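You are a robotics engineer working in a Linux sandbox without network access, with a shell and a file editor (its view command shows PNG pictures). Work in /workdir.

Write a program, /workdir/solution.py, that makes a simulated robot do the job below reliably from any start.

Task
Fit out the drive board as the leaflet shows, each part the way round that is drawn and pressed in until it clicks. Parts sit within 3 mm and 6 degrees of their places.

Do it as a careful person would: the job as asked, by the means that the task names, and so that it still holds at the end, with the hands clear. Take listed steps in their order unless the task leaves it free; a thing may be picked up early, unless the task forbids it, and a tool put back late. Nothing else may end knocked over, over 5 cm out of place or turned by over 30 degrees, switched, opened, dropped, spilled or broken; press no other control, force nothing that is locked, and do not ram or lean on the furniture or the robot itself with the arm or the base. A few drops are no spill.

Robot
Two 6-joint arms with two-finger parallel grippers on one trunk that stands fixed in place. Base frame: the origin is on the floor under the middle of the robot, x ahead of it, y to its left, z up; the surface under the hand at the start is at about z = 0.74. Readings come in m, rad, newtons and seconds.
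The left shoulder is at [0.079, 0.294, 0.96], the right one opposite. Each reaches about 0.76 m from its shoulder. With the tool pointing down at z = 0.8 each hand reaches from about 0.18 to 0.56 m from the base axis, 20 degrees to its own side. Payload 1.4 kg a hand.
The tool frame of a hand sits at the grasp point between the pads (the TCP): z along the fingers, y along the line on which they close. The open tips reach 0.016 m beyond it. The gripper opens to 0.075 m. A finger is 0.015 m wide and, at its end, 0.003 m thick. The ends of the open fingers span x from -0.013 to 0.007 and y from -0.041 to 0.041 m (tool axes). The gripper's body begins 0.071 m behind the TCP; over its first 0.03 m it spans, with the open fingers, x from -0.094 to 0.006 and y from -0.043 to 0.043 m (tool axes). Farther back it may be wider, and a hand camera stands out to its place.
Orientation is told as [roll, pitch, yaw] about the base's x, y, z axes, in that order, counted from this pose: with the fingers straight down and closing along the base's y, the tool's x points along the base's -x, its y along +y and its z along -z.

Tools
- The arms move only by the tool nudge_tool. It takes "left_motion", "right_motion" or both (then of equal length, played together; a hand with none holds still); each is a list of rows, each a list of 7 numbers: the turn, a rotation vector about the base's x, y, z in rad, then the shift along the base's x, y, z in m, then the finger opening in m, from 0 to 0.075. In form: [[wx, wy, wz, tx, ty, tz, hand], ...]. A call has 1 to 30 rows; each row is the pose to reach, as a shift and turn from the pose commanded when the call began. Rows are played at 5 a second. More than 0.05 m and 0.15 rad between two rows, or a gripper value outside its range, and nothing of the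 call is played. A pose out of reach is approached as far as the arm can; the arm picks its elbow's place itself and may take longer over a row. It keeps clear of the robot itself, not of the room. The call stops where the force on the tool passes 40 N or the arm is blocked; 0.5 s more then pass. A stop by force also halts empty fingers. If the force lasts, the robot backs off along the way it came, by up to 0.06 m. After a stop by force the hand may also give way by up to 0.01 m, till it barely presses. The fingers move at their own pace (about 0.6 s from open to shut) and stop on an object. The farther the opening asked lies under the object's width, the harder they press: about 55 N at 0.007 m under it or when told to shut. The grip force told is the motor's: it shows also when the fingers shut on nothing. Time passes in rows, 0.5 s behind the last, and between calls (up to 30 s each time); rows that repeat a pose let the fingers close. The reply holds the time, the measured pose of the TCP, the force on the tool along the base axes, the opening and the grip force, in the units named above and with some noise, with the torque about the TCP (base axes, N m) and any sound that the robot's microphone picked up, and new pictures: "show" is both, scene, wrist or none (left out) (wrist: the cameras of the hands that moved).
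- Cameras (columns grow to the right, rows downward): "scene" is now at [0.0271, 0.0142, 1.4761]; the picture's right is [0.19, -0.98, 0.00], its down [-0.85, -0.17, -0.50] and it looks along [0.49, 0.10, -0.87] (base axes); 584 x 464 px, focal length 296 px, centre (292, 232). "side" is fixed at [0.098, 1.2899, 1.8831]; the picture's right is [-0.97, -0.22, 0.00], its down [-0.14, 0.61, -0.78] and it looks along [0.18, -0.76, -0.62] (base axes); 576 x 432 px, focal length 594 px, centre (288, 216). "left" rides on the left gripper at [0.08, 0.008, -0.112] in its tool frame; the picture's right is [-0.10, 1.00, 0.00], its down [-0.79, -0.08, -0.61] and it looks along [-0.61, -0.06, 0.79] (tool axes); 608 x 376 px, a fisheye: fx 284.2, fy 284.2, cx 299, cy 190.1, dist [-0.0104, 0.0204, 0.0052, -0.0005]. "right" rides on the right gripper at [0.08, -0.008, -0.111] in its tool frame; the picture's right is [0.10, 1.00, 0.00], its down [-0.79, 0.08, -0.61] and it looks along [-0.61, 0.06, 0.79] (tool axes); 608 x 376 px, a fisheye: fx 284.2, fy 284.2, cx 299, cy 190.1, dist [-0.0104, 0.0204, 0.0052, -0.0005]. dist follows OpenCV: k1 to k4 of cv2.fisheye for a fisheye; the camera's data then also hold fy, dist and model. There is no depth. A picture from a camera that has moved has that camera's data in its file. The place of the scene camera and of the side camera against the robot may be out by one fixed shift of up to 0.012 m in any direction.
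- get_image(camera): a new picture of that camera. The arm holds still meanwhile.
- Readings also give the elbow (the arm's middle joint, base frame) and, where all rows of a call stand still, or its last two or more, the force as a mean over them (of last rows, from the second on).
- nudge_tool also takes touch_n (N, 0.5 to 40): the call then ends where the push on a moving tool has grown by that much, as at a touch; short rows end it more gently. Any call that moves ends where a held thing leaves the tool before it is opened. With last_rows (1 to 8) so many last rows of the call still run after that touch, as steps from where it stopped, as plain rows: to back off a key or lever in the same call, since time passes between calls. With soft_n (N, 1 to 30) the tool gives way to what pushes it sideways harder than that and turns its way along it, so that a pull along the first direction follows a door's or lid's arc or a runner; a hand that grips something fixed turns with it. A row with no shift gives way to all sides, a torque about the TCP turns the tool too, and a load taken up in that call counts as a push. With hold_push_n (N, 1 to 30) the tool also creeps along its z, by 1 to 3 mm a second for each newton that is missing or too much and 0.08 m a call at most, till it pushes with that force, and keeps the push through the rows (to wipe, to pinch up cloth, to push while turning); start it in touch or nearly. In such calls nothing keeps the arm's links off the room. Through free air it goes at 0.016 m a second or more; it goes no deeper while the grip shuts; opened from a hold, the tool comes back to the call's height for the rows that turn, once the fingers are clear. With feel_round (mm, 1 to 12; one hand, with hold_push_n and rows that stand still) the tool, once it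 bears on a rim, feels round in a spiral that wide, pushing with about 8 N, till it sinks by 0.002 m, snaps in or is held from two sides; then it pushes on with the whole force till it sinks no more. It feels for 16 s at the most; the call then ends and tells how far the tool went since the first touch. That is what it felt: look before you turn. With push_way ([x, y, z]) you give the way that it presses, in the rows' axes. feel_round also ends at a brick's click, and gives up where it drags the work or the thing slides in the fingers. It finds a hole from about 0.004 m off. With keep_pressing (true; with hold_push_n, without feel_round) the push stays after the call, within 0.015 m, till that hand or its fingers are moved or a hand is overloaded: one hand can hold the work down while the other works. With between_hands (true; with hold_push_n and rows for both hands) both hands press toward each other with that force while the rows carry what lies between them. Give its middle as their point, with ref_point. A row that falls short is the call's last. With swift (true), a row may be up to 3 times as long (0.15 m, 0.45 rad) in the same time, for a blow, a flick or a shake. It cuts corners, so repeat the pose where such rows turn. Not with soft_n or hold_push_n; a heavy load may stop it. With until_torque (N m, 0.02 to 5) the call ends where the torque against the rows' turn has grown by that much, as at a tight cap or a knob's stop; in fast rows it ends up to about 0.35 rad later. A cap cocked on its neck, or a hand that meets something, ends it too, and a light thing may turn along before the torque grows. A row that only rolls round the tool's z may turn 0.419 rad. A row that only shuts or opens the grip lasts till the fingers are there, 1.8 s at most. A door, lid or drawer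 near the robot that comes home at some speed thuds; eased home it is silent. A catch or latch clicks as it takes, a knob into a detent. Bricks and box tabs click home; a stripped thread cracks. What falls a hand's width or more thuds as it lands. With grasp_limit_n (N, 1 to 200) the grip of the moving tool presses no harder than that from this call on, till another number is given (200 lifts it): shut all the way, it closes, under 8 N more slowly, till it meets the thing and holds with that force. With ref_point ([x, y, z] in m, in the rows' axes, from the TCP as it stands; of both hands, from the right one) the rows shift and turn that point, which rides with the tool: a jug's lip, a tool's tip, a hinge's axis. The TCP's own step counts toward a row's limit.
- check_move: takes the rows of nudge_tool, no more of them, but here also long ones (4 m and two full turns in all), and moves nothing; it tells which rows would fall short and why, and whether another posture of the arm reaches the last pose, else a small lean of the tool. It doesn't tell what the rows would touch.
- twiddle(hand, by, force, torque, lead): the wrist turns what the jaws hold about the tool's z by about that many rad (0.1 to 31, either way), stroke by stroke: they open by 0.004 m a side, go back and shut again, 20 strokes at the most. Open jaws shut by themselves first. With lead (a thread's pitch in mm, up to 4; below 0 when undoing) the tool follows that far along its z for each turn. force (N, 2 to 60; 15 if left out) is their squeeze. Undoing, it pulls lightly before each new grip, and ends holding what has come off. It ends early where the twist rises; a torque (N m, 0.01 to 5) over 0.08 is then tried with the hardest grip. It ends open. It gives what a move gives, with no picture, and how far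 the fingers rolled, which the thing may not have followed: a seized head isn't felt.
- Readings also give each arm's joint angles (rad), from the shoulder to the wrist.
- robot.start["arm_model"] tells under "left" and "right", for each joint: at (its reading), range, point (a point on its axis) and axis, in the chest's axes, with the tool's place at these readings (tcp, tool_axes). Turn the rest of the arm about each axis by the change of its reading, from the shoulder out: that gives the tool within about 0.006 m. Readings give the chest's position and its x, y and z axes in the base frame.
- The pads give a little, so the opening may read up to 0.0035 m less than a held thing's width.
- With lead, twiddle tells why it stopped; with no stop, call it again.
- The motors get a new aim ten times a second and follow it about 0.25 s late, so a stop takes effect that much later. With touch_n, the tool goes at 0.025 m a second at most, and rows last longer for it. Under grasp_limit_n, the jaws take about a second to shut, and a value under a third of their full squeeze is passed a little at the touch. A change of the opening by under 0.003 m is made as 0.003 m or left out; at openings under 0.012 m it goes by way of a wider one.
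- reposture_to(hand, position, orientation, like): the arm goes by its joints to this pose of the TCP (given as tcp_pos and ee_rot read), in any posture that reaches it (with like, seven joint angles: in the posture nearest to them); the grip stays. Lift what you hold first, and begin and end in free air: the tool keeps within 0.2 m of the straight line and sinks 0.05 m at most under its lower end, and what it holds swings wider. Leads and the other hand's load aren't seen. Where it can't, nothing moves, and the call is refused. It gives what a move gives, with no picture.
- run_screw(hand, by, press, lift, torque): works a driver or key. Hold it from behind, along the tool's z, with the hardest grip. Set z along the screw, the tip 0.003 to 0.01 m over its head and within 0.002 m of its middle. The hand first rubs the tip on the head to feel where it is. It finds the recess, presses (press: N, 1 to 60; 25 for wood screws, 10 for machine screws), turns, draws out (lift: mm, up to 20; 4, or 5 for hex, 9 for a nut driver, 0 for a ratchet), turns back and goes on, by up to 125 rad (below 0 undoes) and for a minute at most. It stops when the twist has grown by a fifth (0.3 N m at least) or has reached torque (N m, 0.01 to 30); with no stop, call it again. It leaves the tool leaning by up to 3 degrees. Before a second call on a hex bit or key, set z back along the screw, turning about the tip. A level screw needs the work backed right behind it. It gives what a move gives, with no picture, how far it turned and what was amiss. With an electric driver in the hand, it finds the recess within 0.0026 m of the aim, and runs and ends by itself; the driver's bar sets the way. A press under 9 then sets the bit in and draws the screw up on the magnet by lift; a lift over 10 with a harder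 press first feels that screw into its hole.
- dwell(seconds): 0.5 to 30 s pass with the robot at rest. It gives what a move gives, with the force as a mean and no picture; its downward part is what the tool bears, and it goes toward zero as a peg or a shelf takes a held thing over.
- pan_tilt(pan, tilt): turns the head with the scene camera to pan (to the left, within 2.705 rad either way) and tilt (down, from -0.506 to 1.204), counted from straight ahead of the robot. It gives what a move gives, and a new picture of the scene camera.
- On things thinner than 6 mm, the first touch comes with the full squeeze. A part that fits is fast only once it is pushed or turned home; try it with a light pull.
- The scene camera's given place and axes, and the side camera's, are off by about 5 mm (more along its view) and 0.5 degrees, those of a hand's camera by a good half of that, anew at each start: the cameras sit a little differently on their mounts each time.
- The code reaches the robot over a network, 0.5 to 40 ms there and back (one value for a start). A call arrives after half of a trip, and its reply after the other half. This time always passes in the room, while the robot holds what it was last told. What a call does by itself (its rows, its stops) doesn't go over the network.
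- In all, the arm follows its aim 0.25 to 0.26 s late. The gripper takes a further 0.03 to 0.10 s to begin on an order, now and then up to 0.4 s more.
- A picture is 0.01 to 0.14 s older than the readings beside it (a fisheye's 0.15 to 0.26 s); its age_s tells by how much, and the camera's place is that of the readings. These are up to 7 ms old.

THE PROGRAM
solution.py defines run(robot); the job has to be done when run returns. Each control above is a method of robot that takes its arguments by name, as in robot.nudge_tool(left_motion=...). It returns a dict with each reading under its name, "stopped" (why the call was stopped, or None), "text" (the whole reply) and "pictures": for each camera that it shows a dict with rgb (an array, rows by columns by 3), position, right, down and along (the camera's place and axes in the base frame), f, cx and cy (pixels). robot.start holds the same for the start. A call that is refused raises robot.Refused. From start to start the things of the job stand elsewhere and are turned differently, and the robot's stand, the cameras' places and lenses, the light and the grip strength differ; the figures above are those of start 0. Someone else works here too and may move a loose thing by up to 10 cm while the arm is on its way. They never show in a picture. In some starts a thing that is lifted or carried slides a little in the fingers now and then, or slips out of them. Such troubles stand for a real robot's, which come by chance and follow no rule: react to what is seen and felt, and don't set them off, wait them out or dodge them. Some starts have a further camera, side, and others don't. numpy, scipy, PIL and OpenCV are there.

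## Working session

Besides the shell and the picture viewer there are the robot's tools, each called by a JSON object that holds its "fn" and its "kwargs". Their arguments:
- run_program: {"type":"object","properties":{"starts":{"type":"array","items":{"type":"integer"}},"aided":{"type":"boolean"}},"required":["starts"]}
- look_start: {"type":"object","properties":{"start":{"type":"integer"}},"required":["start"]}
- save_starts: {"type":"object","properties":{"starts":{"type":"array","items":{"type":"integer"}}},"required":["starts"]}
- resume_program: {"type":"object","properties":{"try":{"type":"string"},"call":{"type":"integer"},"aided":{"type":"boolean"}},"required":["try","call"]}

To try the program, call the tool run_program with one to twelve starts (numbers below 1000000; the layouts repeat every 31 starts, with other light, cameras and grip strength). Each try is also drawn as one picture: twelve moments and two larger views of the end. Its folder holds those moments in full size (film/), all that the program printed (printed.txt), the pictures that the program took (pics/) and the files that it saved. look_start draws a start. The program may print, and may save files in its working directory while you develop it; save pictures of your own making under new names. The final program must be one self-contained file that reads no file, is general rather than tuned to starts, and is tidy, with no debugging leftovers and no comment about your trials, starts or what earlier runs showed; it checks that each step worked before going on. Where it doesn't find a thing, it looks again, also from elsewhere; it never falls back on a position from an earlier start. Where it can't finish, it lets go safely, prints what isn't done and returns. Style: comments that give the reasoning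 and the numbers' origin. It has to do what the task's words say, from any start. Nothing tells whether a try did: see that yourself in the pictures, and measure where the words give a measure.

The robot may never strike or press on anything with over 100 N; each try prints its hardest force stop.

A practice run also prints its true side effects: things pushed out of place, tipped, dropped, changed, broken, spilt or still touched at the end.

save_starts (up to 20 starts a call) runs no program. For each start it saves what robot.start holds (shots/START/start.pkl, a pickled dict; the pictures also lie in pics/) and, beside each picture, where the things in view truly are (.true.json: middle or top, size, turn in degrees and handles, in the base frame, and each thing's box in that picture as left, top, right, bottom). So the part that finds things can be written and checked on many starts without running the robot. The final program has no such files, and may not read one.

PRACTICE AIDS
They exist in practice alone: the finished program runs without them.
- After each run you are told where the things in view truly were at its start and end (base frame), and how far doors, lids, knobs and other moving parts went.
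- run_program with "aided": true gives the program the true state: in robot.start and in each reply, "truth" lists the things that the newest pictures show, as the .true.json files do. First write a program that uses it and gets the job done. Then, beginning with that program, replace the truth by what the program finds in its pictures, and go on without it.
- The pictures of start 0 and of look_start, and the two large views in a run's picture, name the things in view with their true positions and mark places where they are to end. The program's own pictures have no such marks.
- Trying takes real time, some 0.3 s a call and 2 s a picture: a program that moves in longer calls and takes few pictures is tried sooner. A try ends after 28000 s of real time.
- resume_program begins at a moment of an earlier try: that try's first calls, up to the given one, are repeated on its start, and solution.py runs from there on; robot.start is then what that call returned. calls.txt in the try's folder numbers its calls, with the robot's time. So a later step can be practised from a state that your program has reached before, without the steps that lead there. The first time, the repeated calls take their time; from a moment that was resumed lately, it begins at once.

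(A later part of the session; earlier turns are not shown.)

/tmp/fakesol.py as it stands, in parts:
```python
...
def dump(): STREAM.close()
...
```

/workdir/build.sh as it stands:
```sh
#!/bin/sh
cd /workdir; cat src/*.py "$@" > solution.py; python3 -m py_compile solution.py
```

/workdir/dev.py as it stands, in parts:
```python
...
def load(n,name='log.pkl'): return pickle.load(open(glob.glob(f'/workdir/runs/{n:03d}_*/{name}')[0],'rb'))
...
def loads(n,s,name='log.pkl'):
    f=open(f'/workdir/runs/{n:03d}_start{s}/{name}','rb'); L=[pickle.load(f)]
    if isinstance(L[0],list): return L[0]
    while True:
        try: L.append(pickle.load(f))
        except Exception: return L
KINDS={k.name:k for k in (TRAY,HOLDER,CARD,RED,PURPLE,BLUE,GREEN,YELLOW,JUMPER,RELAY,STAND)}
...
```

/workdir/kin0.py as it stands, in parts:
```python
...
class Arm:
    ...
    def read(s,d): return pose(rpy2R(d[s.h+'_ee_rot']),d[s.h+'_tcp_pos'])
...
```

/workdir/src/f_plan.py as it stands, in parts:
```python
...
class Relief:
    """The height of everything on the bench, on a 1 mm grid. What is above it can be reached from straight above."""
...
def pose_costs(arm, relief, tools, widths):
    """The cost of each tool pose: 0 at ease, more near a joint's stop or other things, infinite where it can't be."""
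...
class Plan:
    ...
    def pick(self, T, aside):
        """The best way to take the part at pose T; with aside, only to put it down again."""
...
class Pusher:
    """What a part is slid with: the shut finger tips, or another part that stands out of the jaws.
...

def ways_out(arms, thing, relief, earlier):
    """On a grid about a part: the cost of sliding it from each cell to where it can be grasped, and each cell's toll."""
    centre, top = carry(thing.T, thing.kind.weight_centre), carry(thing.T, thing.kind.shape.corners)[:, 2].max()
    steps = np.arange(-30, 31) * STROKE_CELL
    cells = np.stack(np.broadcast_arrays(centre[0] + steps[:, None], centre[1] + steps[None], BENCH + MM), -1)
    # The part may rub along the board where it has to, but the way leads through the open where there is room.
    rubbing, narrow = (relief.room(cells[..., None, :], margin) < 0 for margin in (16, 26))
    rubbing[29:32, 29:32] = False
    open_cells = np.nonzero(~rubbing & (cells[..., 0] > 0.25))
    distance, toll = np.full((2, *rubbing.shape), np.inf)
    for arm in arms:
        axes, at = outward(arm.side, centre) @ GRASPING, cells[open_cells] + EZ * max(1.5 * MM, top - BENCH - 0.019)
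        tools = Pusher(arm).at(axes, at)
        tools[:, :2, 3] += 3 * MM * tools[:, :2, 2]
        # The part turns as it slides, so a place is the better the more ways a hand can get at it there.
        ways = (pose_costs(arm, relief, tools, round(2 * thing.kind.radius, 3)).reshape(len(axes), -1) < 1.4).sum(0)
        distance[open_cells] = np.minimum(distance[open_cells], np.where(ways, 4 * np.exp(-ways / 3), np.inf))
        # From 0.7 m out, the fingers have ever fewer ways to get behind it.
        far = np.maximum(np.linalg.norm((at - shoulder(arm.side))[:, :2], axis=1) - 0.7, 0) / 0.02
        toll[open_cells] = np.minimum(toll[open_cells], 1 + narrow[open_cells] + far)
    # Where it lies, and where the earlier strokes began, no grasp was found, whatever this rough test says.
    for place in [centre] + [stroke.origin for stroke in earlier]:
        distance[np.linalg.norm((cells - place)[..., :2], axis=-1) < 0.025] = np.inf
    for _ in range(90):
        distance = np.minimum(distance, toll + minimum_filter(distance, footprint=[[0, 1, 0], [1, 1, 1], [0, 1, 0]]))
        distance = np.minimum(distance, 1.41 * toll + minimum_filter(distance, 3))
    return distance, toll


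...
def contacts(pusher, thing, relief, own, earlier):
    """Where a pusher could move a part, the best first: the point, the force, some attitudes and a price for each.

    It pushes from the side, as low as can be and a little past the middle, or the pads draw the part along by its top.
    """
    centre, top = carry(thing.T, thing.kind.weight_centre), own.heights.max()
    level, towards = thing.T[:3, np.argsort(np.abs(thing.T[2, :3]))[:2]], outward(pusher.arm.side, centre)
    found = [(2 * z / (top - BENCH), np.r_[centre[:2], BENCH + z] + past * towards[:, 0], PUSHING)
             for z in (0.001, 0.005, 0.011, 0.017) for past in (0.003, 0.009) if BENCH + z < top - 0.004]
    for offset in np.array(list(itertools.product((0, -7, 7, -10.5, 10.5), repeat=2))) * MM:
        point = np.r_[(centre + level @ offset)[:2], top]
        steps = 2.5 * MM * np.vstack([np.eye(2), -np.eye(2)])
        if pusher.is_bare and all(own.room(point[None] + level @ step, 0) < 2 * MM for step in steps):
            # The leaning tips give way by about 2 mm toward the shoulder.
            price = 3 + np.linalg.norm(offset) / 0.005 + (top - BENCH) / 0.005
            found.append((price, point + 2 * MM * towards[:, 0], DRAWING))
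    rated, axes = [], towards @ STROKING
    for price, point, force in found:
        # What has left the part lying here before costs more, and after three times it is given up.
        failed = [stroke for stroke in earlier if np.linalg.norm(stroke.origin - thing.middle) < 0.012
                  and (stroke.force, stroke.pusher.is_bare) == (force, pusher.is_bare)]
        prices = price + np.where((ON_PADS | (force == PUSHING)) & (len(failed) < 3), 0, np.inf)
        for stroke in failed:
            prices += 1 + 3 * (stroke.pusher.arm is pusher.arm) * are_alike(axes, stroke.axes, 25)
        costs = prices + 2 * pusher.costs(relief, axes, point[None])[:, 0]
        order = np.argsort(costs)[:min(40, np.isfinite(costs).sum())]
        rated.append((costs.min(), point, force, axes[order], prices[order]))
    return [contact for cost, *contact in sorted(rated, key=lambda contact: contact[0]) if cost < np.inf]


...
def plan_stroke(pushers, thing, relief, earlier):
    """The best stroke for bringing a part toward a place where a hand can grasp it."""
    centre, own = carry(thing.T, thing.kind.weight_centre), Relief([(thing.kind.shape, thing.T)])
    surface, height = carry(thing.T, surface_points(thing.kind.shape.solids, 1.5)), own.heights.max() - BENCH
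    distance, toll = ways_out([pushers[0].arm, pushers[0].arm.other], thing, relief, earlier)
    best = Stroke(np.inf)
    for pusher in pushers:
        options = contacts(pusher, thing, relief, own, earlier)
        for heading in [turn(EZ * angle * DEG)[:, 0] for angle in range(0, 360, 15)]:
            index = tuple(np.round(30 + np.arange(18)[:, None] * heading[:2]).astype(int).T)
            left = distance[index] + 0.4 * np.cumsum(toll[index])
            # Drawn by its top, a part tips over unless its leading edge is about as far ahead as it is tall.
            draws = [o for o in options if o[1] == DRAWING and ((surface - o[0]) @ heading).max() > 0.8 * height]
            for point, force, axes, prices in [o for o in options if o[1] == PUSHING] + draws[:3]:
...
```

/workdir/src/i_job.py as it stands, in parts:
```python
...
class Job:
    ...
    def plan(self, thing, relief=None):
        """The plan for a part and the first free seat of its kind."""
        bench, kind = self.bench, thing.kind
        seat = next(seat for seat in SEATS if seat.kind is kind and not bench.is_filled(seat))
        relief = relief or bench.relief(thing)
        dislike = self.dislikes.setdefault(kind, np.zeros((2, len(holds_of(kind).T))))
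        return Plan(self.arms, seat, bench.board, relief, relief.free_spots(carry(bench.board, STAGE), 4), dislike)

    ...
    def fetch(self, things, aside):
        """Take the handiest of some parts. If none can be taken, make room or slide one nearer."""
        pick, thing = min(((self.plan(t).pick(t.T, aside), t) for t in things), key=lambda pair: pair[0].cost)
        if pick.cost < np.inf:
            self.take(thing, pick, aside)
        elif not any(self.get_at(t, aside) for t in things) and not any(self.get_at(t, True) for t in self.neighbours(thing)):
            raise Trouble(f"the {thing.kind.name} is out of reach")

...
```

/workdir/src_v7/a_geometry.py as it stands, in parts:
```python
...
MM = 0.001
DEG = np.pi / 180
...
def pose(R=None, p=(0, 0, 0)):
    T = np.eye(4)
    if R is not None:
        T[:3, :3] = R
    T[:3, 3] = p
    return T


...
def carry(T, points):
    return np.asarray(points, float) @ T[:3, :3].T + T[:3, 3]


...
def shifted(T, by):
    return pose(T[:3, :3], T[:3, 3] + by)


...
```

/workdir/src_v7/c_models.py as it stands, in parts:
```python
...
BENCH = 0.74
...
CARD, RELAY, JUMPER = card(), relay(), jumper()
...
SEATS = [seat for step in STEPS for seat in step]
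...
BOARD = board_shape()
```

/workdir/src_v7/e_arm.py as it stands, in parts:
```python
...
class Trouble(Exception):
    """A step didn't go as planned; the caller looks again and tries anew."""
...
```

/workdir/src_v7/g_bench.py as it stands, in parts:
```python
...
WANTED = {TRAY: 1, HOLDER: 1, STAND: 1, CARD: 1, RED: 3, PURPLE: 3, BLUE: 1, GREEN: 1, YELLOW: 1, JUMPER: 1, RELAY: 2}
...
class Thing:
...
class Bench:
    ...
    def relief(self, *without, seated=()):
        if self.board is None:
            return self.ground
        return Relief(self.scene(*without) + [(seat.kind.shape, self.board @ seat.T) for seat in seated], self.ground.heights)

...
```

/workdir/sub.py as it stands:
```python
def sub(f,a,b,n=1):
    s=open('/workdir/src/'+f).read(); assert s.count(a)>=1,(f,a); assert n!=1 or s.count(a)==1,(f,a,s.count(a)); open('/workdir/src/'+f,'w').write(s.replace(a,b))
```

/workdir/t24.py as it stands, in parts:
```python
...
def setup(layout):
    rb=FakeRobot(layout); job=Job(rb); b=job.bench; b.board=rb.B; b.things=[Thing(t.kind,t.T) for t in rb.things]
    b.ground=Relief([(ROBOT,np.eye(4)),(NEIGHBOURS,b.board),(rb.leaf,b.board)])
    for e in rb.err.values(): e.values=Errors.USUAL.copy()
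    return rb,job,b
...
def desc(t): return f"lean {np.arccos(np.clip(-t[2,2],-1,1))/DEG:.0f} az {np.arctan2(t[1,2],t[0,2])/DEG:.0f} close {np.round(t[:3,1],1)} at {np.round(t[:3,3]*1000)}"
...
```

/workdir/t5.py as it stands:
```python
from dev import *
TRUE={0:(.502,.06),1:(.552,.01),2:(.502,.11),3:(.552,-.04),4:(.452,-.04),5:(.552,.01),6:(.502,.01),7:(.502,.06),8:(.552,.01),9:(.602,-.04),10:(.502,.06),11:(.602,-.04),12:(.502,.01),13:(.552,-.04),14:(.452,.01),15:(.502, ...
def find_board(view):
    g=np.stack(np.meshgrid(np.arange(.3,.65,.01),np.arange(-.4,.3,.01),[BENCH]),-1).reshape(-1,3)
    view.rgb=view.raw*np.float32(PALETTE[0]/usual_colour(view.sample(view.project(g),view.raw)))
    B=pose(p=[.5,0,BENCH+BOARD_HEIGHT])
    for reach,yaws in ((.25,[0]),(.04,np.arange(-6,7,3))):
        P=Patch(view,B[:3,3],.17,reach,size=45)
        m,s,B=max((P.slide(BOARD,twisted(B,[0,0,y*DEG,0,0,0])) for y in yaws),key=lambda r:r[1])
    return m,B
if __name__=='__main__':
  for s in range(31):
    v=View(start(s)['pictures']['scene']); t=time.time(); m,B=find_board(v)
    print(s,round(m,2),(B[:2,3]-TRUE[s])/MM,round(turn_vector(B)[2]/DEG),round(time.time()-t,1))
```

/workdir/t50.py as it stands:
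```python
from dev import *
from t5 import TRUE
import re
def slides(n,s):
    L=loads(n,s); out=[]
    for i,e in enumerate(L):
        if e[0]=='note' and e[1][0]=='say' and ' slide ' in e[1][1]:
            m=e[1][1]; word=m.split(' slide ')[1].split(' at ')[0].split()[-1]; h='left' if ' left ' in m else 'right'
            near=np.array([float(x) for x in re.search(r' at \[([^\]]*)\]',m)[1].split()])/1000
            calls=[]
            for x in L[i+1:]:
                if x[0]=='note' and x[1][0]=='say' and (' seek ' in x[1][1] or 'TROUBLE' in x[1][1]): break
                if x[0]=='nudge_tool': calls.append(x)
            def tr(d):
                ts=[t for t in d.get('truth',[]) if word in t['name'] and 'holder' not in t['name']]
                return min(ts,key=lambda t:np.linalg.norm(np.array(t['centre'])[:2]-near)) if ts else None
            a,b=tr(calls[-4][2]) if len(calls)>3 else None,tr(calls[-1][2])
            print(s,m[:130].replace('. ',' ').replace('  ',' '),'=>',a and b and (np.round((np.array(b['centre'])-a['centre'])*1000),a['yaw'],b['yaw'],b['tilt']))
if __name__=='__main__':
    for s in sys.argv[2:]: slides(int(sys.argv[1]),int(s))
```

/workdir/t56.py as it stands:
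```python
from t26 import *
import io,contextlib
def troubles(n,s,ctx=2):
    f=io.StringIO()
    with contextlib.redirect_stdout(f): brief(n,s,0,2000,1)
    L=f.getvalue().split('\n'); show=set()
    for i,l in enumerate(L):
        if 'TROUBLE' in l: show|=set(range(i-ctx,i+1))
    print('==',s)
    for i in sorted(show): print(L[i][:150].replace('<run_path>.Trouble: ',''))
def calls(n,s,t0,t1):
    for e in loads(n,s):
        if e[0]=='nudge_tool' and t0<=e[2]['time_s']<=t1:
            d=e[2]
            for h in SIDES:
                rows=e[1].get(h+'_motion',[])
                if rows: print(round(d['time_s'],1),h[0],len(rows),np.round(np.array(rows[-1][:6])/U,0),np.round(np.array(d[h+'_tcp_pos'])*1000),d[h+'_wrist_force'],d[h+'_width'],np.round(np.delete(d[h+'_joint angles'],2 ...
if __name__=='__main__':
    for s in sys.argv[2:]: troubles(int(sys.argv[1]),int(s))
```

```bash
cd /workdir && diff -rq src src_v7; cat > t91.py <<'E'
from t56 import *
L=loads(26,42)
looks_=[e[1] for e in L if e[0]=='note' and e[1][0]=='look']
last=looks_[-1]; B,things=last[7],last[8]
print(np.round(B[:3,3]*1000))
for n,T in things: print(n,np.round(carry(T,KINDS[n].middle)*1000) if n in KINDS else '',np.round(T[2,:3],2),np.round(np.arctan2(T[1,:3],T[0,:3])/DEG))
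sc=[(BOARD,B)]+[({k.name:k for k in WANTED}[n].shape,T) for n,T in things]
R=Relief(sc); h=R.heights[520:880,880:1160]
im=cv2.applyColorMap(np.uint8(np.clip((h-BENCH)/0.06,0,1)**.5*255),cv2.COLORMAP_JET)[::-1,::-1]
cv2.imwrite('v/relief.png',cv2.resize(im,None,fx=2,fy=2,interpolation=cv2.INTER_NEAREST))
pickle.dump((B,things),open('l11.pkl','wb'))
E
python3 t91.py; python3 t50.py 026 42 71 | sed 's/close \[[^]]*\] //; s/array//' | cut -c1-170
```

```text
Files src/f_plan.py and src_v7/f_plan.py differ
Files src/i_job.py and src_v7/i_job.py differ
[590. -43. 768.]
scrap tray [ 545. -415.  754.] [-0.01  0.    1.  ] [-1. 89. -8.]
fuse holder [583. 161. 751.] [-0.   -0.01  1.  ] [-0. 90. 64.]
card stand [ 695. -281.  748.] [-0.  0.  1.] [ 30. 120.   1.]
red driver [393.  78. 755.] [0.01 0.   1.  ] [-21.  69. 161.]
red driver [ 482. -259.  756.] [ 0.01 -0.    1.  ] [-175.  -85.   -2.]
red driver [448.  14. 755.] [0.01 0.   1.  ] [   1.   91. -174.]
purple driver [ 553. -217.  753.] [-0. -0.  1.] [-58.  32. -28.]
purple driver [ 441. -118.  753.] [0. 0. 1.] [  96. -174.  -28.]
purple driver [478. 249. 753.] [0. 0. 1.] [-52.  38. 157.]
blue fuse [371. 184. 745.] [0.   1.   0.03] [ -24.   71. -114.]
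loop jumper [542. 100. 747.] [0. 1. 0.] [ -84.   83. -174.]
relay [ 583. -303.  754.] [ 0.  1. -0.] [ -79.  135. -169.]
relay [ 410. -250.  754.] [-0.  1.  0.] [112. 118.  22.]
processor card [663. -44. 797.] [-0. -0.  1.] [-0. 90. 57.]
green fuse [ 378. -174.  744.] [0.01 1.   0.04] [-146.  -45.  124.]
yellow fuse [696. 187. 744.] [0.01 1.   0.03] [ 120. -129.   29.]
42 t51 slide yellow fuse at [711 -14.] left F5 c36 lean 52 az -6 at [717 -14 751.] by [ 0 136.] => (([0., 0., 0.]), -171.0, -171.0, 88)
42 t110 slide yellow fuse at [711 -15.] left F5 c41 lean 52 az -16 at [717 -9 750.] by [ 0 136.] => (([0., 0., 0.]), -171.0, -171.0, 88)
42 t168 slide yellow fuse at [711 -15.] left F5 c46 lean 52 az -16 at [710 -9 750.] by [ 0 136.] => (([0., 0., 0.]), -171.0, -171.0, 88)
42 t273 slide yellow fuse at [712 -15.] right card F1 c29 lean 57 az 14 at [719 -45 745.] by [ 0 56.] => (([-8., 33.,  0.]), -171.0, -106.0, 88)
42 t335 slide yellow fuse at [703 20.] right card F1 c46 lean 57 az 17 at [697 -13 745.] by [10 39.] => (([ 6., 26.,  0.]), -106.0, -93.0, 88)
42 t417 slide yellow fuse at [709 46.] right card F1 c23 lean 64 az 18 at [702 13 745.] by [ 8 31.] => (([-1., 20.,  0.]), -93.0, -84.0, 88)
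42 t492 slide yellow fuse at [708 65.] right card F1 c23 lean 64 az 20 at [711 39 745.] by [ 0 24.] => (([-1., 15.,  0.]), -84.0, -72.0, 88)
42 t689 slide yellow fuse at [707 80.] left F5 c17 lean 54 az -28 at [707 84 751.] by [ 0 80.] => (([-1., 22.,  0.]), -72.0, -71.0, 88)
42 t736 slide yellow fuse at [707 100.] left F1 c14 lean 48 az -47 at [708 72 741.] by [ 0 64.] => (([ 1., 40.,  0.]), -71.0, -151.0, 88)
42 t788 slide yellow fuse at [707 142.] left F1 c7 lean 50 az -13 at [721 121 745.] by [-12 46.] => (([-8., 43.,  0.]), -151.0, -168.0, 88)
71 t63 slide yellow fuse at [771 169.] left F1 c10 lean 57 az -30 at [797 156 745.] by [-45 45.] => (([-34.,  49.,   0.]), -82.0, -129.0, 88)
71 t125 slide green fuse at [738 99.] left F1 c15 lean 52 az -46 at [737 70 745.] by [ 0 64.] => (([-8., 41.,  0.]), -50.0, -48.0, 88)
71 t226 slide green fuse at [731 140.] left F1 c9 lean 50 az -33 at [722 113 745.] by [10 39.] => (([ 8., 31.,  0.]), -48.0, -46.0, 88)
71 t311 slide relay at [735 30.] left F1 c35 lean 57 az -22 at [726 -14 757.] by [17 62.] => (([14., 55.,  0.]), 80.0, 80.0, 90)
71 t350 slide relay at [749 84.] left F1 c21 lean 54 az -28 at [751 55 757.] by [ 0 64.] => (([15., 57.,  0.]), 80.0, 46.0, 90)
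71 t397 slide relay at [764 141.] left F1 c12 lean 57 az -3 at [782 90 757.] by [-14 54.] => (([-19.,  59.,   0.]), 46.0, 46.0, 90)
```

View /workdir/v/relief.png

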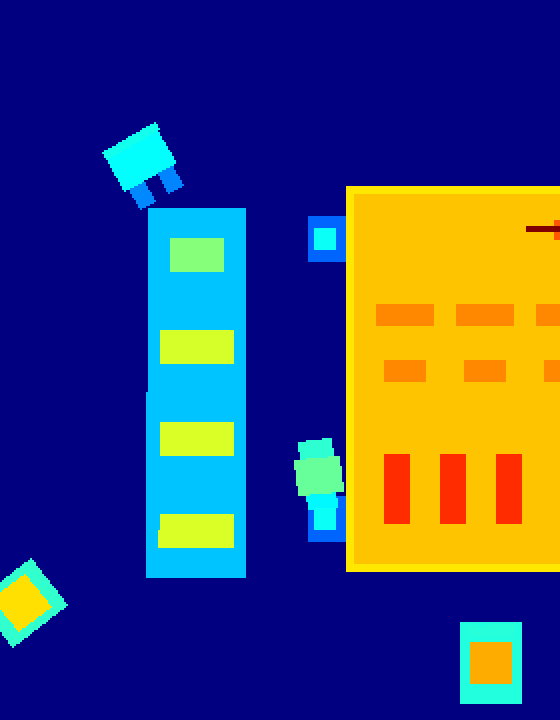

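```bash
cd /workdir && python3 - <<'E'
from sub import sub
sub('f_plan.py','def ways_out(arms, thing, relief, earlier):','def ways_out(arms, thing, relief, earlier, opening):')
sub('f_plan.py','''        # The part turns as it slides, so a place is the better the more ways a hand can get at it there.
        ways = (pose_costs(arm, relief, tools, round(2 * thing.kind.radius, 3)).reshape(len(axes), -1) < 1.4).sum(0)''',
'''        # A place is the better the more ways a hand can get at the part there.
        ways = (pose_costs(arm, relief, tools, opening).reshape(len(axes), -1) < 1.4).sum(0)''')
sub('f_plan.py','''    distance, toll = ways_out([pushers[0].arm, pushers[0].arm.other], thing, relief, earlier)
''','''    # A part turns as it slides, so the jaws should have room for it any way round. In a lane its width has to do.
    for opening in (2 * thing.kind.radius, np.ptp(thing.kind.grips[0][0].points[:, 0])):
        distance, toll = ways_out([pushers[0].arm, pushers[0].arm.other], thing, relief, earlier, round(opening, 3))
        if distance[30, 30] < np.inf:
            break
''')
sub('f_plan.py','for z in (0.001, 0.005, 0.011, 0.017) for past in (0.003, 0.009) if BENCH + z < top - 0.004]','for z in (0.001, 0.005, 0.0105, 0.017) for past in (0.003, 0.009) if BENCH + z < top - 0.003]')
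sub('i_job.py','''            raise Trouble(f"the {thing.kind.name} is out of reach")''','''            thing.sure = False  # it may have been moved since, or have been seen wrongly
            raise Trouble(f"the {thing.kind.name} is out of reach")''')
E
cat > t92.py <<'E'
from t24 import *
rb,job,b=setup(11); B,things=pickle.load(open('l11.pkl','rb')); K={k.name:k for k in WANTED}
b.board=B; b.things=[Thing(K[n],T) for n,T in things]
card=next(t for t in b.things if t.kind is CARD); card.seat=SEATS[0]
t=next(t for t in b.things if t.kind is JUMPER)
for i in range(3):
    t0=time.time(); p=job.plan(t).pick(t.T,True); print('pick',p.cost)
    if p.cost<np.inf: print(desc(t.T@p.hold)); break
    k=plan_stroke([Pusher(a) for a in job.arms],t,b.relief(t),job.strokes)
    if k.cost==np.inf: print('none'); break
    print(k.pusher.arm.name,k.force,round(k.cost,1),desc(pose(k.axes,k.way[0])),np.round(k.shift*1000),round(time.time()-t0)); job.strokes.append(k); t.T=shifted(t.T,k.shift)
t.T=next(T for n,T in things if n=='loop jumper'); T0=t.T
for dx in (0,10,25):
    print(dx,[round(float(job.plan(t).pick(shifted(T0,np.array([dx,dy,0])*MM),True).cost),1) for dy in (0,3,6,9,12,16)],flush=True)
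E
timeout 560 python3 t92.py
```

```text
fake lacks scrap tray
fake lacks fuse holder
fake lacks card stand
pick inf
right 1 9.3 lean 48 az 10 close [-0.7  0.1 -0.7] at [522.  90. 750.] [21. 12.  0.] 9
pick 7.947829863804217
lean 18 az 6 close [-0.1  1.  -0. ] at [558. 112. 763.]
0 [inf, inf, inf, inf, 7.8, 7.5]
10 [inf, inf, inf, inf, 7.9, 7.6]
25 [inf, inf, inf, inf, 8.0, 7.6]
```

```bash
cd /workdir && cat src/d_vision.py
```

```text
# ---------------------------------------------------------------- pictures and fitting


def tone(rgb):
    """Log colour as (lightness, red-green, blue-green). Lightness counts less, since shade changes it."""
    c = np.log(np.maximum(rgb, 0) + 14.0)
    return np.stack([0.2 * c.sum(-1), c[..., 0] - c[..., 1], c[..., 2] - c[..., 1]], -1)


def usual_colour(colours):
    """The commonest colour among samples, by a mean shift from their median."""
    tones = tone(colours)
    middle = np.median(tones, 0)
    for width in (0.25, 0.18, 0.12, 0.09, 0.07, 0.07):
        weight = np.exp(-0.5 * (((tones - middle) / [2, 1, 1] / width) ** 2).sum(1)) + 1e-12
        middle = weight @ tones / weight.sum()
    return weight @ colours / weight.sum()


def tone_scale(face, colour):
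    """The matrix that turns a miss in tone from a face's colour into deviations.

    Gloss and the camera's saturation change a colour's strength by a quarter, its hue much less. Dark faces are noisy,
    and light differs most on metal and on sides. The mat is the colour that pictures are balanced on.
    """
    _, a, b = tone(colour)
    strength, noise = np.hypot(a, b), 2.5 / (colour.mean() + 14)
    light = 0.2 if MATERIALS[face // 2] in ("steel", "gold", "black", "finger") or face % 2 == 0 else 0.16
    spread = (light, 0.06, 0.04) if face <= MAT_FACE else (light, 0.035 + noise + 0.27 * strength, 0.035 + noise + 0.08 * strength)
    c, s = unit(np.array([a + 1e-6, b]))
    return np.array([[1, 0, 0], [0, c, s], [0, -s, c]]) / np.array(spread)[:, None]


class Palette:
    """How the faces look to a camera. One that is overexposed cuts its colours off at a ceiling."""

    def __init__(self, ceiling=np.inf):
        looks = LOOKS.copy()
        if np.isfinite(ceiling).all():
            looks[MAT_FACE] *= [[1], [0.87], [0.76]]  # its hue comes back where it is a little darker
        self.ceiling, self.tones = ceiling, np.float32(tone(np.minimum(looks, ceiling)))
        self.scales = np.float32([[tone_scale(face, c) for c in np.minimum(looks[face], ceiling)] for face in range(len(looks))])

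    def painted(self, material, normal):
        """Expected colours of faces in each of their looks, between those of a side and those of a top."""
        up = np.clip(normal[..., 2:, None], 0, 1)
        return np.minimum(LOOKS[2 * material] * (1 - up) + LOOKS[2 * material + 1] * up, self.ceiling)

    def likeness(self, tones, face):
        """How much (0 to 1) some tones look like a face."""
        misses = [(tones - usual) @ scale.T for usual, scale in zip(self.tones[face], self.scales[face])]
        return np.maximum.reduce([odds * np.exp(-0.5 * np.einsum("...k,...k", m, m)) for odds, m in zip(LOOK_ODDS, misses)])

    def ordinariness(self, tones, faces):
        """How much pixels look like the mat, lit or in shade, or like whatever else is known to be there."""
        result = np.maximum(self.likeness(tones, MAT_FACE), self.likeness(tones, MAT_SHADE))
        for face in np.unique(faces[faces > MAT_FACE]):
            where = faces == face
            result[where] = np.maximum(result[where], self.likeness(tones[where], face))
        return result


USUAL_PALETTE = Palette()


def blows_out(gain):
    """Whether a camera that needs this gain is so overexposed that it cuts off the colour of the mat."""
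    return (PALETTE[MAT_FACE] / gain > 245).any()


class View:
    """One picture with its lens and the camera's pose in the world."""

    def __init__(self, picture, T=None, gain=None):
        self.raw = np.asarray(picture["rgb"], np.float32)
        self.reliable_gain, self.gain = gain is not None, np.ones(3) if gain is None else gain
        self.rgb, self.palette = self.raw * np.float32(self.gain), USUAL_PALETTE
        self.f = np.array([picture["f"], picture.get("fy", picture["f"])])
        self.c = np.array([picture["cx"], picture["cy"]]) - 0.5
        self.k = picture.get("dist")
        self.told = pose(np.c_[picture["right"], picture["down"], picture["along"]], picture["position"])
        self.told[:3, :3] = Rotation.from_matrix(self.told[:3, :3]).as_matrix()
        self.T = self.told if T is None else T
        self.hand = []  # the gripper's own shapes, in the camera's frame

    def bend(self, angle):
        a, k = angle ** 2, self.k
        return angle * (1 + a * (k[0] + a * (k[1] + a * (k[2] + a * k[3]))))

    def pixels(self, points):
        """Pixels of points that are given in the camera's frame."""
        if self.k is None:
            return self.c + self.f * points[..., :2] / np.maximum(points[..., 2:], 1e-6)
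        r = np.hypot(points[..., :1], points[..., 1:2]) + 1e-12
        return self.c + self.f * points[..., :2] / r * self.bend(np.arctan2(r, points[..., 2:]))

    def project(self, points):
        return self.pixels((np.asarray(points, float) - self.T[:3, 3]) @ self.T[:3, :3])

    def rays(self, uv):
        xy = (np.reshape(uv, (-1, 2)) - self.c) / self.f
        if self.k is None:
            return unit(np.c_[xy, np.ones(len(xy))]) @ self.T[:3, :3].T
        r = np.linalg.norm(xy, axis=1, keepdims=True) + 1e-12
        table = np.linspace(0, 1.5, 600)
        angle = np.interp(r, self.bend(table), table)
        return np.c_[xy / r * np.sin(angle), np.cos(angle)] @ self.T[:3, :3].T

    def on_plane(self, uv, z):
        d = self.rays(uv)
        return self.T[:3, 3] + d * ((z - self.T[2, 3]) / np.minimum(d[:, 2:], -1e-3))

    def shows(self, uv, margin=3):
        """Whether pixels lie in the picture and, for a fisheye, in its lit circle (1.03 focal lengths)."""
        size = np.array(self.rgb.shape[1::-1])
        inside = ((uv > margin) & (uv < size - 1 - margin)).all(-1)
        return inside if self.k is None else inside & (np.linalg.norm(uv - self.c, axis=-1) < 1.03 * self.f[0] - margin)

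    def sample(self, uv, image=None):
        flat = np.float32(uv).reshape(-1, 2)
        count = len(flat)
        flat = np.vstack([flat, np.zeros((256 - count % 256, 2), np.float32)]).reshape(-1, 256, 2)
        out = cv2.remap(self.rgb if image is None else image, flat, None, cv2.INTER_CUBIC)
        return out.reshape(flat.shape[0] * 256, -1)[:count].reshape(*np.shape(uv)[:-1], -1)

    def with_hand(self, scene):
        return list(scene) + [(shape, self.T @ T) for shape, T in self.hand]


class Edges:
    """Where a shape's visible edges may lie in a picture: a few candidates on the normal of each edge point."""

    def __init__(self, view, shape, T, others, reach):
        self.view = view
        points, ways = carry(T, shape.edge_points), shape.edge_ways @ T[:3, :3].T
        uv = view.project(points)
        along = view.project(points + 0.2 * MM * ways) - uv
        keep = np.flatnonzero(view.shows(uv, 4) & (np.linalg.norm(along, axis=1) > 0.03))
        uv, across = uv[keep], unit(along[keep])[:, ::-1] * [1, -1]
        # Rays to both sides tell what an edge parts. Edges with another within 1.6 px blur into it and are left out.
        probes = uv[:, None] + across[:, None] * np.array([-1.6, -0.15, 0.15, 1.6])[:, None]
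        hits = cast(view.with_hand([(shape, T)] + list(others)), view.T[:3, 3], view.rays(probes))
        depth, thing, solid, material, normal = (h.reshape(len(keep), 4, *h.shape[1:]) for h in hits)
        alike = (material[:, 1:] == material[:, :-1]) & (np.abs(np.diff(normal, axis=1)).sum(-1) < 0.3)
        distance = np.linalg.norm(points[keep] - view.T[:3, 3], axis=1)[:, None]
        own = (thing == 0) & (solid == shape.edge_solid[keep, None]) & (np.abs(depth - distance) < 0.012 * distance)
        hidden = (depth[:, 1:3] < 0.988 * distance).any(1)
        good = alike[:, 0] & alike[:, 2] & ~alike[:, 1] & own[:, 1:3].any(1) & ~hidden
        self.index = keep[good]
        self.points, self.uv, self.across = shape.edge_points[self.index], uv[good], across[good]
        material, normal = material[good, 1:3], normal[good, 1:3]
        colours = view.palette.painted(material, normal)
        blown = np.where(material[..., None] < 0, PALETTE[MAT_FACE], colours[:, :, 0]) > 0.9 * view.palette.ceiling
        # A crease between faces of one colour may not show at all, nor does an edge between two that are overexposed.
        self.sharp = (material[:, 0] != material[:, 1]) & ~blown.all((1, 2))
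        self.offset, self.worth = self.search(material, tone(colours), reach)

    def search(self, material, expected, reach, most=3):
        if not len(self.uv):
            return np.zeros((2, 0, most))
        s = np.arange(-reach - 2, reach + 2.1, 0.5)
        line = self.uv[:, None] + self.across[:, None] * s[:, None]
        side = self.across[:, None, ::-1] * [0.8, -0.8]
        profile = self.view.sample(np.stack([line - side, line, line + side])).mean(0)
        step = np.linalg.norm(profile[:, 5:-3] - profile[:, 3:-5], axis=-1)
        low = np.linalg.norm(profile[:, 4:-4] - profile[:, 2:-6], axis=-1)
        high = np.linalg.norm(profile[:, 6:-2] - profile[:, 4:-4], axis=-1)
        peak = (step >= low) & (step > high)
        offset = s[4:-4] + 0.25 * (low - high) / np.minimum(low + high - 2 * step, -1e-6) * peak
        # An edge counts by its contrast and by how much more each side looks like its own face than the other side does.
        sides = tone(np.stack([profile[:, 1:-7], profile[:, 7:-1]]))
        misses = sides[:, None, None] - np.float32(expected).transpose(1, 2, 0, 3)[None, :, :, :, None]
        miss = (np.sqrt(np.einsum("...k,...k", misses, misses)) + 0.2 * (1 - LOOK_ODDS)[:, None, None]).min(2)
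        known = (material >= 0).T[:, :, None]
        better = (known[0] * (miss[1, 0] - miss[0, 0]) + known[1] * (miss[0, 1] - miss[1, 1])) / known.sum(0)
        worst = np.maximum(known[0] * miss[0, 0], known[1] * miss[1, 1])
        order = np.where(self.sharp[:, None], 1 / (1 + np.exp(-np.clip(better / 0.05, -20, 20))), 0.4)
        worth = peak * step ** 2 / (step ** 2 + 14 ** 2) * order / (1 + (worst / 0.6) ** 4)
        best = np.argsort(-worth / (1 + (offset / (reach + 1)) ** 2), axis=1)[:, :most]
        return np.take_along_axis(offset, best, 1), np.take_along_axis(worth, best, 1)

    def travel(self, T):
        """How far (px) the edge points have moved along their normals with the shape at pose T."""
        return ((self.view.project(carry(T, self.points)) - self.uv) * self.across).sum(1)

    def match(self, T, spread):
        """For each edge point the way (px) to its likeliest candidate, and that candidate's weight."""
        miss = self.offset - self.travel(T)[:, None]
        weight = self.worth / (1 + (miss / spread) ** 2) ** 2
        best = weight.argmax(1)[:, None]
        return np.take_along_axis(miss, best, 1)[:, 0], np.take_along_axis(weight, best, 1)[:, 0]


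class Fit:
    """A fitted pose, the share of visible edge points that found their edge, their number, and the pose's information."""

    def __init__(self, T, share, count, information):
        self.T, self.share, self.count, self.information = T, share, count, information


def stiffness(turns, shifts, R=np.eye(3)):
    """Information matrix of a pose that is known to these deviations (degrees, mm) along the axes of R."""
    frame = np.kron(np.eye(2), R[:3, :3])
    deviation = np.r_[np.broadcast_to(turns, 3) * DEG, np.broadcast_to(shifts, 3) * MM]
    return frame @ np.diag(deviation ** -2.0) @ frame.T


def fit_edges(views, shape, T, prior, others=(), reaches=(6, 3), anchor=None):
    """Move a shape till its edges lie on those in the pictures; the prior holds it toward the anchor."""
    anchor = T if anchor is None else anchor
    for reach in reaches:
        found = [Edges(view, shape, T, others, reach) for view in views]
        slopes = [np.stack([e.travel(twisted(T, 1e-4 * d)) for d in np.eye(6)], 1) / 1e-4 for e in found]
        J = np.vstack(slopes)
        for spread in np.geomspace(reach, 0.7, 8):
            miss, weight = np.hstack([e.match(T, spread) for e in found])
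            # Neighbouring points share their errors, so each is taken as good to about a pixel only.
            information = J.T @ (J * weight[:, None])
            step = np.linalg.solve(information + prior, J.T @ (weight * miss) + prior @ twist_between(T, anchor))
            T = twisted(T, step)
    weight = np.hstack([e.match(T, 1.0)[1] for e in found])
    sharp = np.hstack([e.sharp for e in found])
    return Fit(T, weight[sharp].sum() / max(sharp.sum(), 8), int(sharp.sum()), information)


def faces_of(hits):
    return np.where(hits[3] >= 0, 2 * hits[3] + (hits[4][:, 2] > 0.5), -1)


class Patch:
    """A square piece of a picture round a point, for laying drawings of a shape over it at every shift up to a reach."""

    def __init__(self, view, point, radius, reach, others=(), size=22):
        self.view, self.point = view, point
        distance = np.linalg.norm(point - view.T[:3, 3])
        per_metre = view.f[0] / distance * (1.15 if view.k is not None else 1.35)
        self.stride = max(1.0, radius * per_metre / size)
        inner, self.play = (int(r * per_metre / self.stride) + 1 for r in (radius, reach))
        steps = np.arange(-inner - self.play, inner + self.play + 1) * self.stride
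        self.centre = view.project(point)
        uv = self.centre + np.stack(np.meshgrid(steps, steps), -1)
        self.tones = tone(view.sample(uv, cv2.GaussianBlur(view.rgb, (0, 0), 0.3 * self.stride)))
        self.rays = view.rays(uv[self.play:-self.play, self.play:-self.play])
        self.side = 2 * inner + 1
        hits = cast(view.with_hand(others), view.T[:3, 3], view.rays(uv))
        behind = faces_of(hits).reshape(uv.shape[:2])
        self.open = view.shows(uv, 1) & (hits[0].reshape(uv.shape[:2]) > distance - 0.3 * radius)
        self.without, self.evidence = view.palette.ordinariness(self.tones, behind), {}

    def best(self, shape, T):
        """The best shift for a shape at a pose: the evidence for it there (log odds times pixels), and its pixel."""
        faces = faces_of(cast([(shape, T)], self.view.T[:3, 3], self.rays)).reshape(self.side, self.side)
        total = np.zeros((2 * self.play + 1,) * 2, np.float32)
        for face in np.unique(faces[faces >= 0]):
            if face not in self.evidence:
                odds = (self.view.palette.likeness(self.tones, face) + 0.04) / (self.without + 0.1)
                self.evidence[face] = np.float32(np.log(odds) * self.open)
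            total += cv2.matchTemplate(self.evidence[face], np.float32(faces == face), cv2.TM_CCORR)
        _, score, _, at = cv2.minMaxLoc(total)
        return score / max((faces >= 0).sum(), 1), score * self.stride ** 2, self.centre + (np.array(at) - self.play) * self.stride

    def slide(self, shape, T):
        """As best, but with the pose slid level to where it fits."""
        mean, score, pixel = self.best(shape, T)
        return mean, score, shifted(T, self.view.on_plane(pixel, self.point[2])[0] - self.point)

    def preference(self, shape, A, B):
        """How much better pose A explains the colours than pose B, where both cover the picture."""
        inner = np.s_[self.play:-self.play, self.play:-self.play]
        hits = [cast([(shape, T)], self.view.T[:3, 3], self.rays) for T in (A, B)]
        expected = [tone(self.view.palette.painted(h[3], h[4])[:, 0]) for h in hits]
        misses = [((tones - self.tones[inner].reshape(-1, 3)) ** 2).sum(1) for tones in expected]
        both = (hits[0][3] >= 0) & (hits[1][3] >= 0) & self.open[inner].ravel()
        return (misses[1] - misses[0])[both].sum() * self.stride ** 2
```

```bash
cd /workdir && ./build.sh && awk 'length>125 {print FILENAME":"FNR": "length": "$0}' src/*.py; cat > t93.py <<'E'
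import ast,collections,re
s=open('solution.py').read(); t=ast.parse(s)
defs=set()
for n in ast.walk(t):
    if isinstance(n,(ast.FunctionDef,ast.ClassDef)): defs.add(n.name)
    if isinstance(n,ast.Name) and isinstance(n.ctx,ast.Store): defs.add(n.id)
    if isinstance(n,ast.Attribute) and isinstance(n.ctx,ast.Store): defs.add(n.attr)
    if isinstance(n,ast.alias): defs.add(n.asname or n.name)
used=set()
for n in ast.walk(t):
    if isinstance(n,ast.Name) and isinstance(n.ctx,ast.Load): used.add(n.id)
    if isinstance(n,ast.Attribute) and isinstance(n.ctx,ast.Load): used.add(n.attr)
print('unused',sorted(defs-used))
for f in ast.walk(t):
    if isinstance(f,ast.FunctionDef):
        st={n.id for n in ast.walk(f) if isinstance(n,ast.Name) and isinstance(n.ctx,ast.Store)}|{a.arg for a in f.args.args}
        ld={n.id for n in ast.walk(f) if isinstance(n,ast.Name) and isinstance(n.ctx,ast.Load)}
        if st-ld-{'_','self'}: print(f.name,st-ld-{'_','self'})
E
python3 t93.py
```

```text
src/c_models.py:85: 131:     return Kind("relay", "grey", solids, (0, 0, 22), [(body, 0, 0.8), (body, 1, 0), (box(22, 18, (0, 36), "grey"), 2, None)], True)
src/c_models.py:98: 126:     return Kind("processor card", "navy", solids, (-2, 0, 35), [(cover, 1, 0), (box((-8, 3.8), 44, (24, 54), "steel"), 0, 0)])
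src/c_models.py:148: 129:             solids += [box(about(x, 20.8), about(y, 13), (0, 9.7), "socket"), box(about(x, 17), about(y, 9), (1, 9.75), "black")]
src/d_vision.py:29: 131:     spread = (light, 0.06, 0.04) if face <= MAT_FACE else (light, 0.035 + noise + 0.27 * strength, 0.035 + noise + 0.08 * strength)
src/d_vision.py:42: 129:         self.scales = np.float32([[tone_scale(face, c) for c in np.minimum(looks[face], ceiling)] for face in range(len(looks))])
src/d_vision.py:260: 131:         return score / max((faces >= 0).sum(), 1), score * self.stride ** 2, self.centre + (np.array(at) - self.play) * self.stride
src/f_plan.py:20: 140: ROOT_RINGS = [(-14, 8.5, 7, -33.5), (-32.5, 16, 7, -53.5), (-39.5, 19, 7, -63.5)], [(-40, 19, 7, -64), (-46, 23, 7, -94), (-62, 24, 7, -94)]
src/f_plan.py:21: 127: FINGERS = {side: Shape([s for rings in (TIP_RINGS, *ROOT_RINGS) for s in finger_solids(side, rings)], 100) for side in (1, -1)}
src/f_plan.py:243: 141:         costs = [pose_costs(arm, self.relief, goal @ holds, widths) + np.maximum(-4 * arm.ease(goal @ holds, 0.6), 0) for goal in self.goals]
src/f_plan.py:260: 132:             tools, widths = (lying[:, None] @ self.holds.T[usable]).reshape(-1, 4, 4), np.tile(self.holds.width[usable], len(lying))
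src/f_plan.py:339: 132:         if cost[k] < np.inf and all(is_free(relief, arm, T @ H @ back, hand) for arm, H in hands for back in (np.eye(4), STANDOFF)):
src/g_bench.py:83: 127:         return [(BOARD, self.board), (NEXT_TABLE, self.board)] + [(t.kind.shape, t.T) for t in self.things if t not in without]
src/g_bench.py:88: 126:         return Relief(self.scene(*without) + [(seat.kind.shape, self.board @ seat.T) for seat in seated], self.ground.heights)
src/g_bench.py:106: 129:         lightness, redness, _ = np.moveaxis(tone(view.sample(view.project(bench_grid(xs, ys)))) - tone(PALETTE[MAT_FACE]), -1, 0)
src/g_bench.py:229: 129:                 patch = Patch(view, np.r_[point[:2], BENCH + middle[2]], kind.radius, max(0.02, 0.9 * kind.radius), self.scene())
src/g_bench.py:282: 129:             settling = [match for match in distinct() if match[0] > (CONVINCING if self.is_slotted(kind, match[1]) else CERTAIN)]
src/i_job.py:6: 135: FIRST_LOOKS = [((-0.16, 0.22), 20, 25, 0.3), ((0.07, 0.17), -15, 25, 0.3), ((-0.13, 0.03), 0, 25, 0.3), ((-0.02, 0.06), -85, 35, 0.27)]
src/i_job.py:159: 128:         plays = [play for play in (0.014, 0.01) if relief.room(carry(thing.T @ hold, hand_points(pick.span + play)[0]), 3) > MM]
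src/i_job.py:352: 126:         elif not any(self.get_at(t, aside) for t in things) and not any(self.get_at(t, True) for t in self.neighbours(thing)):
unused ['_', '__init__', 'run']
```

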